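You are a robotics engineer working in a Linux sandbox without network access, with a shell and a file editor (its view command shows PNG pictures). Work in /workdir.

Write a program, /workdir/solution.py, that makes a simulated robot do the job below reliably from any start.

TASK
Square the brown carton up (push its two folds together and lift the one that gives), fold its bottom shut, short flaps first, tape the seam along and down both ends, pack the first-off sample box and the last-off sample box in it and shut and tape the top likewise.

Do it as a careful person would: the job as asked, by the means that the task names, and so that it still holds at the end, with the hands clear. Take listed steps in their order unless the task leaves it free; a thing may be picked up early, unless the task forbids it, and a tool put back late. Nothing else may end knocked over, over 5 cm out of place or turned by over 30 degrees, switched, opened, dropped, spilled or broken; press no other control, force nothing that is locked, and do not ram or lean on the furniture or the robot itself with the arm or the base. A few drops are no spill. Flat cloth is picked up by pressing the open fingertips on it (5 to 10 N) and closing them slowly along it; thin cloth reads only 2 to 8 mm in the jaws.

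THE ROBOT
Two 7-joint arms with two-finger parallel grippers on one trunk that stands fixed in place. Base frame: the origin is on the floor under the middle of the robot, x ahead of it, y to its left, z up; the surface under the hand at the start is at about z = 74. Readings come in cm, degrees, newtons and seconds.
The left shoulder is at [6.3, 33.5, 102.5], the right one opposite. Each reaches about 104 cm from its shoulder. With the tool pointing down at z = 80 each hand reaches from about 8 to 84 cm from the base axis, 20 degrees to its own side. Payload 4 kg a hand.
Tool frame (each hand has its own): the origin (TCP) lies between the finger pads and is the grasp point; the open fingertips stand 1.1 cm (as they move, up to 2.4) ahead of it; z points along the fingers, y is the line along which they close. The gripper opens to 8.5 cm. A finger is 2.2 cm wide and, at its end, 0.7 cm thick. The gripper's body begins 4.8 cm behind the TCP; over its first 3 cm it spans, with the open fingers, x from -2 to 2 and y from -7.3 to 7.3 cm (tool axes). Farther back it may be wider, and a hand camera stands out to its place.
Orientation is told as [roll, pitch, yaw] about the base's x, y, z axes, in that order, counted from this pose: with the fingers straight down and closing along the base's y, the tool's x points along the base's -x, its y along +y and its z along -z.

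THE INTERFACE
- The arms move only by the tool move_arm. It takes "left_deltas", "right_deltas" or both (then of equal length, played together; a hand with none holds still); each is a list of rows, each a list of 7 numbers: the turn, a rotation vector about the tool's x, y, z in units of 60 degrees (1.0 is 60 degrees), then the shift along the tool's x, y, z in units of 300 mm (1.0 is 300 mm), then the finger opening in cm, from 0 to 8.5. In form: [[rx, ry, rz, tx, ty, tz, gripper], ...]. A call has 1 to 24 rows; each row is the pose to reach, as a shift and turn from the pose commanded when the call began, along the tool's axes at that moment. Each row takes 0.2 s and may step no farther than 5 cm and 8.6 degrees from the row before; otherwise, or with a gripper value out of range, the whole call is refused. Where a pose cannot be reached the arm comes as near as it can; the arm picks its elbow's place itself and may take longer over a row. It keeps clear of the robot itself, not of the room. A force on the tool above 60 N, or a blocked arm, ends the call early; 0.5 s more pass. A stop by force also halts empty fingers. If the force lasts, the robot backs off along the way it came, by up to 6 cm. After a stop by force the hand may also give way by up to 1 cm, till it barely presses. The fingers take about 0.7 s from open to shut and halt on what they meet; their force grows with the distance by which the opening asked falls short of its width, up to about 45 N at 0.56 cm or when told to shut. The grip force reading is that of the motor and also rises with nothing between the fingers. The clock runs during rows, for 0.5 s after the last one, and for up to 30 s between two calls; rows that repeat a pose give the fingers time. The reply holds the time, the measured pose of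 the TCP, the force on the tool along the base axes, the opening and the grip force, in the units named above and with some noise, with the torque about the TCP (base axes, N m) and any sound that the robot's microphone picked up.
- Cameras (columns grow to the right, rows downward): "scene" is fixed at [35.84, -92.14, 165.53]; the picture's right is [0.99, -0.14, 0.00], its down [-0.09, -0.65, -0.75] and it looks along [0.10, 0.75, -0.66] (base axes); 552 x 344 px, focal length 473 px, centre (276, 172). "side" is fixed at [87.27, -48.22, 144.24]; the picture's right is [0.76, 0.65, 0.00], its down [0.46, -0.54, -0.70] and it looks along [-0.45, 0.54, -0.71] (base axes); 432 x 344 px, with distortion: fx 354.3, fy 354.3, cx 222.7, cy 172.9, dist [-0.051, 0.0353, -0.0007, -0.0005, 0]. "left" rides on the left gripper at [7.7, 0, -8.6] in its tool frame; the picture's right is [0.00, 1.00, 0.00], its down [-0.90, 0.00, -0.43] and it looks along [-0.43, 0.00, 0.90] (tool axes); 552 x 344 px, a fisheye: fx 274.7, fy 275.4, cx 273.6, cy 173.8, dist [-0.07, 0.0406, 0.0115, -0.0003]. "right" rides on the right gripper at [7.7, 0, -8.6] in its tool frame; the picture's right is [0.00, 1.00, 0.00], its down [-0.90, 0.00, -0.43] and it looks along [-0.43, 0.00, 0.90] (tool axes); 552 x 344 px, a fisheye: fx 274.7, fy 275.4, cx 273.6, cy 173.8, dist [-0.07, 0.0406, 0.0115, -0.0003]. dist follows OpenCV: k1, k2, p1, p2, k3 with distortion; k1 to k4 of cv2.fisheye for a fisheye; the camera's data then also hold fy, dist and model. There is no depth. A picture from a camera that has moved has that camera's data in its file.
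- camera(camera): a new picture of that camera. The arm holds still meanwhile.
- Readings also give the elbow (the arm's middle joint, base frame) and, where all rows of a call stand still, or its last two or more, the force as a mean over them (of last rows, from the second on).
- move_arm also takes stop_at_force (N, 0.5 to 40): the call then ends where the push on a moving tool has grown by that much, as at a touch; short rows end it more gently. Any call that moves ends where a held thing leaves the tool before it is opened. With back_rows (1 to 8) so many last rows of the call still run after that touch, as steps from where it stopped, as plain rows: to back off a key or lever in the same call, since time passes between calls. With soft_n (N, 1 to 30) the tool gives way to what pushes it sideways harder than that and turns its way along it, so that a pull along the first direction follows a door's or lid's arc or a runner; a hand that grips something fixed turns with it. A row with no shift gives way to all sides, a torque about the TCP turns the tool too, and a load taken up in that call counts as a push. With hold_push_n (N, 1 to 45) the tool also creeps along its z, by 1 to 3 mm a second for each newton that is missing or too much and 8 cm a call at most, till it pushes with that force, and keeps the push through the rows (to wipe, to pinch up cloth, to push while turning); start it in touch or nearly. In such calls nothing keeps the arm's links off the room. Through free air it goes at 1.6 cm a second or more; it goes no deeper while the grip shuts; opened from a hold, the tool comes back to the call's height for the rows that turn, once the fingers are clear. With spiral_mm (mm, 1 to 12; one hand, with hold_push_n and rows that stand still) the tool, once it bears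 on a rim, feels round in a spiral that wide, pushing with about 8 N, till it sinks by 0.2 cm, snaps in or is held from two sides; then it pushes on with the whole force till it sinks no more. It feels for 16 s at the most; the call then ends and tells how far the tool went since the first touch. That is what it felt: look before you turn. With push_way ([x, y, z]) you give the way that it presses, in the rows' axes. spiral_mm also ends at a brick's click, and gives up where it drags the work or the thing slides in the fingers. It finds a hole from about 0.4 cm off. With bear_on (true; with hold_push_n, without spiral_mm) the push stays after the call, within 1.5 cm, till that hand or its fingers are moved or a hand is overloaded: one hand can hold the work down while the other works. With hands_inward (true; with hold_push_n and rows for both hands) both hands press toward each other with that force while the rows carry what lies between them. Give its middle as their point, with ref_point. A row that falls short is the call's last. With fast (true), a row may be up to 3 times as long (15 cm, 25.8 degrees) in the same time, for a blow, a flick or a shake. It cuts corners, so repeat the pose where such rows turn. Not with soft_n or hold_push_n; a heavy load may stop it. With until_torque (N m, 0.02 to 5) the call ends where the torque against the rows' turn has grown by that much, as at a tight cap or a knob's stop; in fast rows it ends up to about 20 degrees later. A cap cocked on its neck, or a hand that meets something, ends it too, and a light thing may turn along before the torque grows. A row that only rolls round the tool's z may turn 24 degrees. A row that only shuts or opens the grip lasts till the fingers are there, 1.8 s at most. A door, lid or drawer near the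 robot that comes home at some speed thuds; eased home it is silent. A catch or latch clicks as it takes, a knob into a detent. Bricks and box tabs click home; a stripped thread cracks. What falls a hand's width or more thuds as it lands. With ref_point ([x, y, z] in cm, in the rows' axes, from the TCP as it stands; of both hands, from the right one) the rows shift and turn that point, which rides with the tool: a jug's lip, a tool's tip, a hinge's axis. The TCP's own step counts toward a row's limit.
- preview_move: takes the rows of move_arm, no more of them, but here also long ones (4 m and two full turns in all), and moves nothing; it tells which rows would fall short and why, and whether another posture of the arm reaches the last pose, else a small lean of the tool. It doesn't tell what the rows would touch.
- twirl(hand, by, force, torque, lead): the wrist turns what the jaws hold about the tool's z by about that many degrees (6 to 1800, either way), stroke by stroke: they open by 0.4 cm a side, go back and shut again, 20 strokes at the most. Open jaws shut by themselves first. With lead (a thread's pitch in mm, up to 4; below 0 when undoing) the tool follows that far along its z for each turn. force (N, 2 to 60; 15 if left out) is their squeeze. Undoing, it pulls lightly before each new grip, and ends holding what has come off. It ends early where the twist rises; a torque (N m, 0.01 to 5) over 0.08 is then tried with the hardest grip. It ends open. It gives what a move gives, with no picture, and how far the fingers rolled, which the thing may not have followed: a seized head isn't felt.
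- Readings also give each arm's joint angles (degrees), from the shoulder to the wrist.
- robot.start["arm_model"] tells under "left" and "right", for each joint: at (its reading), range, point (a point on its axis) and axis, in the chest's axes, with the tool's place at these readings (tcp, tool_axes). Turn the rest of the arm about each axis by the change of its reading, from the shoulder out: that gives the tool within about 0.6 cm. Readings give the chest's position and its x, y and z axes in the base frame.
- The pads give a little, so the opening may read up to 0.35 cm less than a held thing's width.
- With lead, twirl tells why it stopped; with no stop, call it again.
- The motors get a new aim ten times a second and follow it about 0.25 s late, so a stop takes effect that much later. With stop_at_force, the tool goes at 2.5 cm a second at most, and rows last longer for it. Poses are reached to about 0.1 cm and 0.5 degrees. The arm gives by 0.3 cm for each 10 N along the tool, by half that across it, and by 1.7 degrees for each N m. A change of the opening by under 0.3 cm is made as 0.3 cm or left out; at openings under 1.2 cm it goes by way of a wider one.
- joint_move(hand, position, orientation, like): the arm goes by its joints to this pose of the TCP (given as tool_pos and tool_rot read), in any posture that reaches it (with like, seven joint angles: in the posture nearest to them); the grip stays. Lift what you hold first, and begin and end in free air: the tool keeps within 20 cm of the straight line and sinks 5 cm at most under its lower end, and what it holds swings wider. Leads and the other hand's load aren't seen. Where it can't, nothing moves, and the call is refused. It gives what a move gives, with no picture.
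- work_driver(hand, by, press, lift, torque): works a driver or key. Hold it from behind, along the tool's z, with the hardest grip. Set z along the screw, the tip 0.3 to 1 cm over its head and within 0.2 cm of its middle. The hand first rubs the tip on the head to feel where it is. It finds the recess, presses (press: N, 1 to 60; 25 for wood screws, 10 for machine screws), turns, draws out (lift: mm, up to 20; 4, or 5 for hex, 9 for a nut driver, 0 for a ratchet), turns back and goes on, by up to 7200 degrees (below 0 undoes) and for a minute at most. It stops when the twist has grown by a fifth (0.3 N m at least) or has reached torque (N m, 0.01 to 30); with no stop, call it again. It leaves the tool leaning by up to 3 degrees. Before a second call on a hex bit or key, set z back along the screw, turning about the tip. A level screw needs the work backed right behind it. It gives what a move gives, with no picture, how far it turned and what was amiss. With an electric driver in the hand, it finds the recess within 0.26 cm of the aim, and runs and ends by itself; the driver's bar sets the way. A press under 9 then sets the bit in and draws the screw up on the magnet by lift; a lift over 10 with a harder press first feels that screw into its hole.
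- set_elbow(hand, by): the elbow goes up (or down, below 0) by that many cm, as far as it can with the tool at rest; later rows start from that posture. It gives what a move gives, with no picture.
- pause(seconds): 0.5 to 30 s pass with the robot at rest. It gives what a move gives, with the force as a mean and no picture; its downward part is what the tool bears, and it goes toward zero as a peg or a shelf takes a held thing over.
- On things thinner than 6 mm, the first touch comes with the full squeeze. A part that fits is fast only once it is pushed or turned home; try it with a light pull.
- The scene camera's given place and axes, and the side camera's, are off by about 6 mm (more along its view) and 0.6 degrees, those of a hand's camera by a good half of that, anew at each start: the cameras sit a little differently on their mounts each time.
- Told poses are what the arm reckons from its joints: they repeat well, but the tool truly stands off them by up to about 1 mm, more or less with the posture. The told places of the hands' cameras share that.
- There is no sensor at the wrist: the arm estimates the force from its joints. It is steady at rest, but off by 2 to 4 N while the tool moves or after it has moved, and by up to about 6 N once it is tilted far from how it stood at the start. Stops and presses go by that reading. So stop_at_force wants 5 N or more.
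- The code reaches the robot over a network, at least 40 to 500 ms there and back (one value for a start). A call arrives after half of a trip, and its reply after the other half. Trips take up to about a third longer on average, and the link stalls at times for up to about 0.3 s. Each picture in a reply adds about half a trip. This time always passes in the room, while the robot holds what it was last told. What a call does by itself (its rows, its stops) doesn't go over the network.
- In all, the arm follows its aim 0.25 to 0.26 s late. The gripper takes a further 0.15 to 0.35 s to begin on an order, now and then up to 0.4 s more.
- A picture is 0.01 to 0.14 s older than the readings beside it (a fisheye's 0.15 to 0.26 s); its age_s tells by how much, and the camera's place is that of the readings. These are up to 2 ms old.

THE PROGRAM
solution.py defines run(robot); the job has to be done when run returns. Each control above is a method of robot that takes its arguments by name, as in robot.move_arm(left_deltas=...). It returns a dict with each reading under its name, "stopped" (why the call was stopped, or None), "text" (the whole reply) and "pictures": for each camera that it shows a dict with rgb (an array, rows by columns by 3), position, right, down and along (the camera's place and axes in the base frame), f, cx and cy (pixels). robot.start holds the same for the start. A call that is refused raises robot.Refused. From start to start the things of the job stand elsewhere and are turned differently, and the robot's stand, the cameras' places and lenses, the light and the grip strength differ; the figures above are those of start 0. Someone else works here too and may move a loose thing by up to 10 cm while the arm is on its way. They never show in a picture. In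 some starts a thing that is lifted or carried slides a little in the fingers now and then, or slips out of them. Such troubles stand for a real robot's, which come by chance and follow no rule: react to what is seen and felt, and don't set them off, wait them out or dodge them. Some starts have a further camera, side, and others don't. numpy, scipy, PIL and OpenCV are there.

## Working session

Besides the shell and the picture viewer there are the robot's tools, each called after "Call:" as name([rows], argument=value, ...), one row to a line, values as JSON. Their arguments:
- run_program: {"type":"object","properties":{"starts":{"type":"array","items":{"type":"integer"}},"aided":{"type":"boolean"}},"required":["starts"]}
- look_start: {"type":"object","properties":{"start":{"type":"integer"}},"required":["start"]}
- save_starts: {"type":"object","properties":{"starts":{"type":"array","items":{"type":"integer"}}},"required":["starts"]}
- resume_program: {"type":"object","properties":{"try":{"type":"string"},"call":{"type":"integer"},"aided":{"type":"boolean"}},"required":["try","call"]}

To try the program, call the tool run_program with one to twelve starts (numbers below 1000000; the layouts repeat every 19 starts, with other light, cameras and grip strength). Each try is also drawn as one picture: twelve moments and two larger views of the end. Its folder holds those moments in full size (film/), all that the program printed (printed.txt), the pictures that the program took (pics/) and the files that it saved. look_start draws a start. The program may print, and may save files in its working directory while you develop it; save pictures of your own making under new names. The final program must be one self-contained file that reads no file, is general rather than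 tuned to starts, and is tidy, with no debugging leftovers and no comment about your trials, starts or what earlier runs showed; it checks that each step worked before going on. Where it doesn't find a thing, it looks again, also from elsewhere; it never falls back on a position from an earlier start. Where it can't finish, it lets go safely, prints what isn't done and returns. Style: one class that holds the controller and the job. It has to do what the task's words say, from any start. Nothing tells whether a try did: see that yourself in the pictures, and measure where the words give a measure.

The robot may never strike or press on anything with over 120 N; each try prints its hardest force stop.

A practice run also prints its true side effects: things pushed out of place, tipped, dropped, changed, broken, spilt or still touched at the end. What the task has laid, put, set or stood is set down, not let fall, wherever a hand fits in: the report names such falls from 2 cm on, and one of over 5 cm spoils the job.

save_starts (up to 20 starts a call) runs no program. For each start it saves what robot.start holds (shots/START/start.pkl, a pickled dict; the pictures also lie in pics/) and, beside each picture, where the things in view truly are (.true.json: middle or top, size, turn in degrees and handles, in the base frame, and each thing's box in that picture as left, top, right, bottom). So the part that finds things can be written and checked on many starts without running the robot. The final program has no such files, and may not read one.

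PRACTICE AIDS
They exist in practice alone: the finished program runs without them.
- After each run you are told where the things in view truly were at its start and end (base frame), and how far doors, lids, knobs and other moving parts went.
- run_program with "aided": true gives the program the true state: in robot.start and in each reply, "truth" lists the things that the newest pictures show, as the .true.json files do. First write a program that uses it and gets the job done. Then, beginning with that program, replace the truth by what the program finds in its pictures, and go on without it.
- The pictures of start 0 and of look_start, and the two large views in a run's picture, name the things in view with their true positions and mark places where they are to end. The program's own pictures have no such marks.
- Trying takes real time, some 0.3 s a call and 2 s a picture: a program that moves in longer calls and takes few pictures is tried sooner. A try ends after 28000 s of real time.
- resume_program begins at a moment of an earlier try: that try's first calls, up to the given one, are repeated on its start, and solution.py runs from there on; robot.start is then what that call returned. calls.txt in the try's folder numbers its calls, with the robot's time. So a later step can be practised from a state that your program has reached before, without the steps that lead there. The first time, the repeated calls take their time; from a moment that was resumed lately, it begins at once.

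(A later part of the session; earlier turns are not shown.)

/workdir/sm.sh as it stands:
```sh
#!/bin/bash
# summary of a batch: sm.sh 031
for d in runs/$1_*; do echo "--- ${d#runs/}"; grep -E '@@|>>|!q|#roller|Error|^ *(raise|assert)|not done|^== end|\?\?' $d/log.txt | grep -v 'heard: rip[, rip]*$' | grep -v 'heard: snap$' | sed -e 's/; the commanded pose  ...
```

```bash
cd /workdir && sed -i "s/'@@|>>|!q|/'@@|>>|/" sm.sh && sed -i 's/; done$/ | head -${3:-14}; echo "   flips: $(grep -c "!q" $d\/log.txt)"; done/' sm.sh; L(){ awk -v a=$2 -v b=$3 '($1>=a && $1<=b) || ($1==">>" && $2>=a && $2<=b)' runs/$1/log.txt | sed -e 's/ B[-0-9,]* T[-0-9,]*//; s/ M[-0-9.]*//g' | cut -c1-${4:-170}; }; declare -f L > L.sh; L 031_start10 15 21 90; L 031_start10 126 131 90; L 031_start1 28 35 90;  L 031_start7 12 17 90; echo; L 031_start0 38 58 | sed 's/||.*//'; grep '#flat' runs/031_start0/log.txt
```

```text
15 take_box:339 t26 |l 36.1,14.5,79.5 F-0,-1,2 g5.83 |C 39.4,-13.1,74.2 y-80 t0 W2 || l 36
16 take_box:340 t28 |l 36.1,14.5,79.5 F0,-1,2 g4.03 |C 39.4,-13.1,74.2 y-80 t0 W2 || l 36,
17 take_box:341 t30 |l 36.1,14.4,79.5 F0,-1,2 g3.60 |C 39.4,-13.1,74.2 y-80 t0 W2 || l 36,
18 park_boxes:363 t32 |l 36.2,14.5,88.0 F-0,-1,2 g3.28 |C 39.4,-13.1,74.2 y-80 t0 W2 || l 
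   >> 18 park_boxes:363 stopped in row 3 (left hand): the held thing left the tool; the co
19 park_boxes:364 t34 |l 40.0,28.5,88.0 F-0,-1,0 g3.28 |C 39.4,-13.1,74.2 y-80 t0 W2 || l 
20 park_boxes:365 t36 |l 40.0,28.5,80.5 F0,-2,3 g3.28 |C 39.4,-13.1,74.2 y-80 t0 W2 || l 6
21 park_boxes:366 t37 |l 40.0,28.5,79.4 F-0,-3,2 g3.28 |C 39.4,-13.1,74.2 y-80 t0 W2 || l 
126 take_gun:640 t292 |r 55.1,-55.0,77.7 F2,-1,-0 g4.64 |C 39.6,6.2,86.1 y-150 t90 W90 || 
127 take_gun:641 t294 |r 55.1,-55.1,77.6 F1,-1,-1 g2.20 |C 39.6,6.2,86.1 y-150 t90 W90 || 
129 take_gun:644 t296 |r 55.1,-55.0,79.2 F0,-1,-6 g2.20 |C 39.6,6.2,86.1 y-150 t90 W90 || 
130 take_gun:645 t299 |r 55.1,-55.1,90.7 F0,1,-2 g0.00 |C 39.6,6.2,86.1 y-150 t90 W90 || r
   >> 130 take_gun:645 stopped in row 6 (right hand): the held thing left the tool; the co
131 take_gun:645 t300 |r 55.0,-55.1,99.8 F1,0,-0 g0.00 |C 39.6,6.2,86.1 y-150 t90 W90 || r
28 take_box:339 t41 |l 27.6,-16.5,79.5 F0,-1,1 g5.87 |C 46.4,3.7,74.2 y-125 t0 W2 || l 46,
29 take_box:340 t43 |l 27.6,-16.5,79.5 F1,-1,1 g4.07 |C 46.4,3.7,74.2 y-125 t0 W2 || l 46,
30 take_box:341 t45 |l 27.7,-16.5,79.5 F0,-1,0 g3.61 |C 46.4,3.7,74.2 y-125 t0 W2 || l 45,
31 park_boxes:363 t46 |l 27.6,-16.5,87.9 F0,-1,-3 g3.61 |C 46.4,3.7,74.2 y-125 t0 W2 || l 
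32 park_boxes:364 t48 |l 38.8,5.0,88.0 F-3,-2,-0 g3.32 |C 46.4,3.7,74.2 y-125 t0 W2 || l 1
   >> 32 park_boxes:364 stopped in row 6 (left hand): the held thing left the tool; the co
33 park_boxes:364 t51 |l 51.0,28.4,88.0 F-1,-1,-1 g3.32 |C 46.4,3.7,74.2 y-125 t0 W2 || l 
34 park_boxes:365 t53 |l 51.1,28.5,80.5 F0,-2,1 g3.32 |C 46.4,3.7,74.2 y-125 t0 W2 || l -1
35 park_boxes:366 t54 |l 51.0,28.5,79.4 F0,-1,-0 g3.32 |C 46.4,3.7,74.2 y-125 t0 W2 || l -
14 take_box:338 t21 |l 35.8,7.7,85.0 F-0,-1,-1 g5.84 |C 44.9,-10.5,74.2 y-111 t0 W2 || l 3
15 take_box:339 t22 |l 35.8,7.7,79.5 F-0,0,-2 g5.84 |C 44.9,-10.5,74.2 y-111 t0 W2 || l 35
16 take_box:340 t24 |l 35.8,7.7,79.5 F-0,0,-2 g4.05 |C 44.9,-10.5,74.2 y-111 t0 W2 || l 36
17 take_box:341 t26 |l 35.8,7.7,79.5 F-0,0,-2 g3.31 |C 44.9,-10.5,74.2 y-111 t0 W2 || l 36

38 view_carton:310 t63 |l 49.5,1.4,105.5 F0,2,-0 g8.51 |r 44.1,-24.3,105.7 F1,1,1 g8.51 |C 49.0,-4.4,74.2 y-98 t0 W2 
42 place_flat:405 t68 |l 49.7,0.5,87.3 F0,-2,-1 g8.05 |r 46.3,-23.2,87.2 F1,2,1 g8.05  
43 place_flat:406 t70 |l 49.7,0.6,77.8 F2,-2,-1 g8.05 |r 46.4,-23.1,77.7 F0,1,1 g8.05  
44 place_flat:407 t72 |l 49.7,0.5,76.3 F0,2,11 g7.64 |r 46.5,-23.1,76.4 F-0,1,17 g8.12  
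45 place_flat:408 t74 |l 48.2,3.2,76.4 F1,-2,1 g7.89 |r 45.8,-20.5,76.5 F2,0,3 g7.96  
   >> 45 place_flat:408 stopped in row 3 (left hand): the held thing left the tool; the commanded pose is now the measured one
46 place_flat:408 t76 |l 44.0,9.0,79.2 F1,1,1 g7.89 |r 44.0,-15.1,79.2 F0,1,-1 g7.91  
47 view_carton:309 t79 |l 44.0,8.9,95.8 F-0,-1,1 g7.89 |r 44.1,-15.0,95.9 F-0,1,2 g7.91  
48 view_carton:310 t80 |l 46.7,9.8,105.5 F2,-1,1 g8.51 |r 41.3,-15.9,105.5 F1,2,-1 g8.51  
52 place_flat:405 t86 |l 49.6,0.6,87.1 F0,-2,0 g8.05 |r 46.4,-23.2,87.1 F1,1,1 g8.00  
53 place_flat:406 t87 |l 49.6,0.6,77.6 F0,-2,1 g8.05 |r 46.4,-23.3,77.6 F2,2,1 g8.05  
54 place_flat:407 t89 |l 49.8,0.5,76.7 F-3,0,20 g7.29 |r 46.3,-23.2,75.6 F0,1,1 g8.05  
55 place_flat:408 t92 |l 44.0,9.1,77.7 F-0,-0,0 g8.07 |r 44.0,-15.0,77.6 F-0,1,-0 g8.00  
   >> 55 place_flat:408 stopped in row 10 (left hand): the held thing left the tool; the commanded pose is now the measured one
56 place_flat:408 t93 |l 44.0,9.0,79.3 F-0,-2,0 g8.07 |r 44.0,-15.0,79.3 F0,1,0 g8.05  
57 view_carton:309 t96 |l 44.0,8.9,95.9 F0,-2,0 g8.07 |r 44.0,-15.0,96.0 F1,1,0 g8.05  
58 view_carton:310 t97 |l 46.7,9.8,105.5 F0,-1,1 g8.51 |r 41.2,-15.9,105.6 F-0,1,-0 g8.51  
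   #flat [49.0, -4.4, 74.2] -98.0
   #flat [49.0, -4.4, 74.2] -98.0
   #flat [49.0, -4.4, 74.2] -98.0
   #flat [49.0, -4.4, 74.2] -98.0
   #flat [49.0, -4.4, 74.2] -98.0
```

```bash
cd /workdir && for s in 12 16 7; do echo "-- $s"; grep -E '^[0-9]+ (tumble|view_carton)' runs/031_start$s/log.txt | awk '$1>60' | sed -e 's/ t[0-9]* |.*||/ /' | awk '/tumble/{k=3} k>0{print; if($0!~/tumble/)k--}' | grep -vE 'tumble:(492|493)' | cut -c1-100; done > /tmp/o; pr -3 -t -w 250 /tmp/o | cut -c1-250
```

```text
-- 12										   -- 16									      -- 7
70 tumble:491  l -77,70,-79,124,13,33,104 r -52,56,-76,133,2,5,80		   72 tumble:491  l -72,90,-97,119,49,47,68 r -50,56,-73,126,-11,11,96		      82 tumble:491  l -74,74,-82,120,21,35,95 r -51,63,-80,126,34,12,50
71 tumble:491  l -77,70,-79,124,13,33,104 r -52,64,-75,134,13,2,91		   73 tumble:491  l -72,90,-97,119,49,46,68 r -52,64,-74,127,-1,8,107		      83 tumble:491  l -73,74,-82,120,21,35,95 r -52,69,-79,127,44,11,61
74 tumble:494  l -35,79,-53,87,-14,73,51 r -34,79,-54,87,-15,73,51		   76 tumble:494  l -38,96,-79,80,12,76,26 r -29,76,-45,80,-22,79,56		      86 tumble:494  l -34,83,-58,80,-10,76,46 r -37,91,-72,80,4,75,33
75 tumble:495  l -36,80,-52,86,-14,74,52 r -35,80,-53,86,-14,74,52		   77 tumble:495  l -39,96,-78,80,12,77,28 r -30,78,-45,80,-21,80,57		      87 tumble:495  l -35,84,-58,80,-8,76,46 r -38,92,-71,80,4,76,35
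76 tumble:495  l -37,79,-52,86,-13,76,52 r -37,80,-52,86,-13,76,52		   78 tumble:495  l -41,95,-78,79,12,79,28 r -31,77,-44,80,-21,82,57		      88 tumble:495  l -37,84,-58,80,-8,78,46 r -40,91,-71,79,5,78,35
77 tumble:496  l -42,68,-56,87,-19,84,46 r -42,68,-57,87,-18,84,46		   79 tumble:496  l -44,86,-84,80,5,84,21 r -36,66,-48,80,-25,90,50		      89 tumble:496  l -40,73,-62,80,-14,86,40 r -44,81,-76,80,-2,84,28
78 view_carton:309  l -42,64,-58,86,-21,86,43 r -42,65,-59,86,-21,86,43		   80 view_carton:309  l -44,82,-86,79,2,85,19 r -36,62,-49,79,-27,92,47	      90 view_carton:309  l -41,69,-64,79,-16,88,37 r -44,78,-78,79,-4,85,26
79 view_carton:310  l 6,16,-23,77,-2,86,-106 r 1,7,-29,88,-3,81,-132		   81 view_carton:310  l -6,23,-43,71,8,88,-113 r 11,10,-17,84,-4,82,-129	      91 view_carton:310  l 5,20,-24,72,0,88,-106 r -5,12,-38,83,1,82,-133
87 view_carton:309  l 3,13,-22,101,-15,60,-107 r -1,14,-28,101,-14,59,-110	   89 view_carton:309  l -13,20,-43,96,-4,59,-116 r 7,16,-17,97,-15,61,-106	      99 view_carton:309  l -0,17,-26,96,-12,60,-108 r -10,19,-40,96,-6,59,-115
180 tumble:491	l -47,83,-74,91,-0,76,30 r -46,80,-71,90,-4,77,34		   181 tumble:491  l -45,92,-88,84,12,81,18 r -42,79,-68,84,-6,81,37		      190 tumble:491  l -44,83,-74,84,-1,80,31 r -33,66,-41,84,-28,88,57
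183 tumble:494	l -52,74,-61,133,57,-2,63 r -52,76,-62,132,47,-0,74		   184 tumble:494  l -56,90,-77,127,84,20,39 r -52,77,-65,127,40,4,80		      193 tumble:494  l -52,78,-66,127,50,5,70 r -51,75,-62,127,-5,3,125
184 tumble:495	l -60,81,-67,131,59,9,66 r -59,80,-66,131,48,8,77		   185 tumble:495  l -61,93,-80,126,74,26,51 r -58,80,-67,126,42,11,82		      194 tumble:495  l -59,83,-69,126,50,13,74 r -56,75,-62,126,-3,9,126
185 tumble:496	l -69,77,-90,129,43,28,66 r -69,74,-87,129,36,26,73		   186 tumble:496  l -65,86,-98,124,56,39,54 r -66,73,-86,124,32,27,78		      195 tumble:496  l -66,76,-88,124,39,29,71 r -64,60,-72,124,-11,24,120
186 view_carton:309  l -70,74,-97,127,38,32,64 r -70,71,-94,127,32,30,71	   187 view_carton:309	l -65,83,-103,122,51,41,53 r -68,70,-91,122,28,31,76	      196 view_carton:309  l -67,73,-94,122,34,32,70 r -66,55,-76,122,-13,29,117
187 view_carton:310  l -6,19,-40,84,5,78,-111 r -22,9,-51,99,-2,67,-114		   188 view_carton:310	l -8,24,-44,79,9,80,-112 r -13,12,-41,95,-2,68,-113	      197 view_carton:310  l -3,22,-35,79,5,79,-109 r -4,10,-31,95,-4,69,-111
188 view_carton:310  l -6,19,-40,84,5,78,-111 r -14,10,-48,95,2,72,-136		   189 view_carton:310	l -8,24,-44,79,9,80,-112 r -6,13,-38,91,2,73,-134	      198 view_carton:310  l -3,22,-35,80,5,79,-109 r 1,12,-28,91,-1,73,-131
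192 tumble:491	l -48,89,-81,90,14,73,35 r -48,94,-88,90,22,75,28		   193 tumble:491  l -45,93,-87,84,20,78,30 r -45,90,-82,84,15,76,35		      202 tumble:491  l -44,87,-78,83,11,77,39 r -44,81,-70,85,2,74,46
195 tumble:494	l -44,67,-42,139,61,-30,76 r -60,99,-77,138,126,26,17		   196 tumble:494  l -58,97,-78,133,118,23,24 r -46,69,-48,134,63,-22,71	      205 tumble:494  l -46,70,-49,134,61,-21,74 r -50,75,-56,133,49,-14,87
196 tumble:495	l -52,70,-45,137,72,-23,69 r -65,93,-70,137,120,15,24		   197 tumble:495  l -62,90,-70,132,110,11,33 r -55,74,-54,132,75,-12,64	      206 tumble:495  l -56,76,-56,132,72,-10,68 r -58,80,-60,132,54,-6,87
197 tumble:496	l -72,82,-91,135,67,22,58 r -66,54,-63,136,117,-20,9		   198 tumble:496  l -61,50,-56,131,116,-27,9 r -69,83,-91,131,64,23,62		      207 tumble:496  l -69,81,-89,131,60,21,66 r -69,76,-84,131,46,15,80
198 view_carton:309  l -72,81,-95,135,63,24,58 r -67,49,-63,135,118,-25,5	   199 view_carton:309	l -61,46,-57,131,117,-30,5 r -70,82,-94,130,61,25,62	      208 view_carton:309  l -70,79,-92,130,57,23,65 r -70,74,-88,130,43,17,79
199 view_carton:310  l -8,21,-43,87,7,74,-112 r 14,8,-14,99,175,-68,51		   200 view_carton:310	l 14,20,-10,83,175,-76,80 r -21,13,-50,100,-0,62,-106	      209 view_carton:310  l -4,24,-38,82,7,76,-110 r -16,12,-42,100,-3,61,-103
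217 view_carton:310  l -7,20,-41,87,6,74,-111 r 47,7,22,100,170,-69,57		   201 view_carton:310	l 14,20,-10,83,175,-76,80 r -9,15,-43,94,5,70,-136	      210 view_carton:310  l -4,23,-38,82,6,76,-110 r -5,14,-37,94,2,69,-134
```

```bash
cd /workdir && ls && wc -l job.py dev.py aid.py cam.py
```

```text
L.sh
aid.py
base.py
cam.py
dev.py
e1.py
e10.py
e2.py
e3.py
e4.py
e5.py
e6.py
e7.py
e8.py
e9.py
job.py
kin.py
last.sh
lay.py
legs.py
log026.txt
mk.py
mk.sh
mont.py
off.py
p.py
pics
runs
shots
show.py
show.sh
sm.sh
solution.py
start0
t1.py
t2.py
t3.py
t4.py
t5.py
t6.py
t7.py
t8.py
t9.py
v
x.py
  722 job.py
   80 dev.py
   23 aid.py
   32 cam.py
  857 total
```

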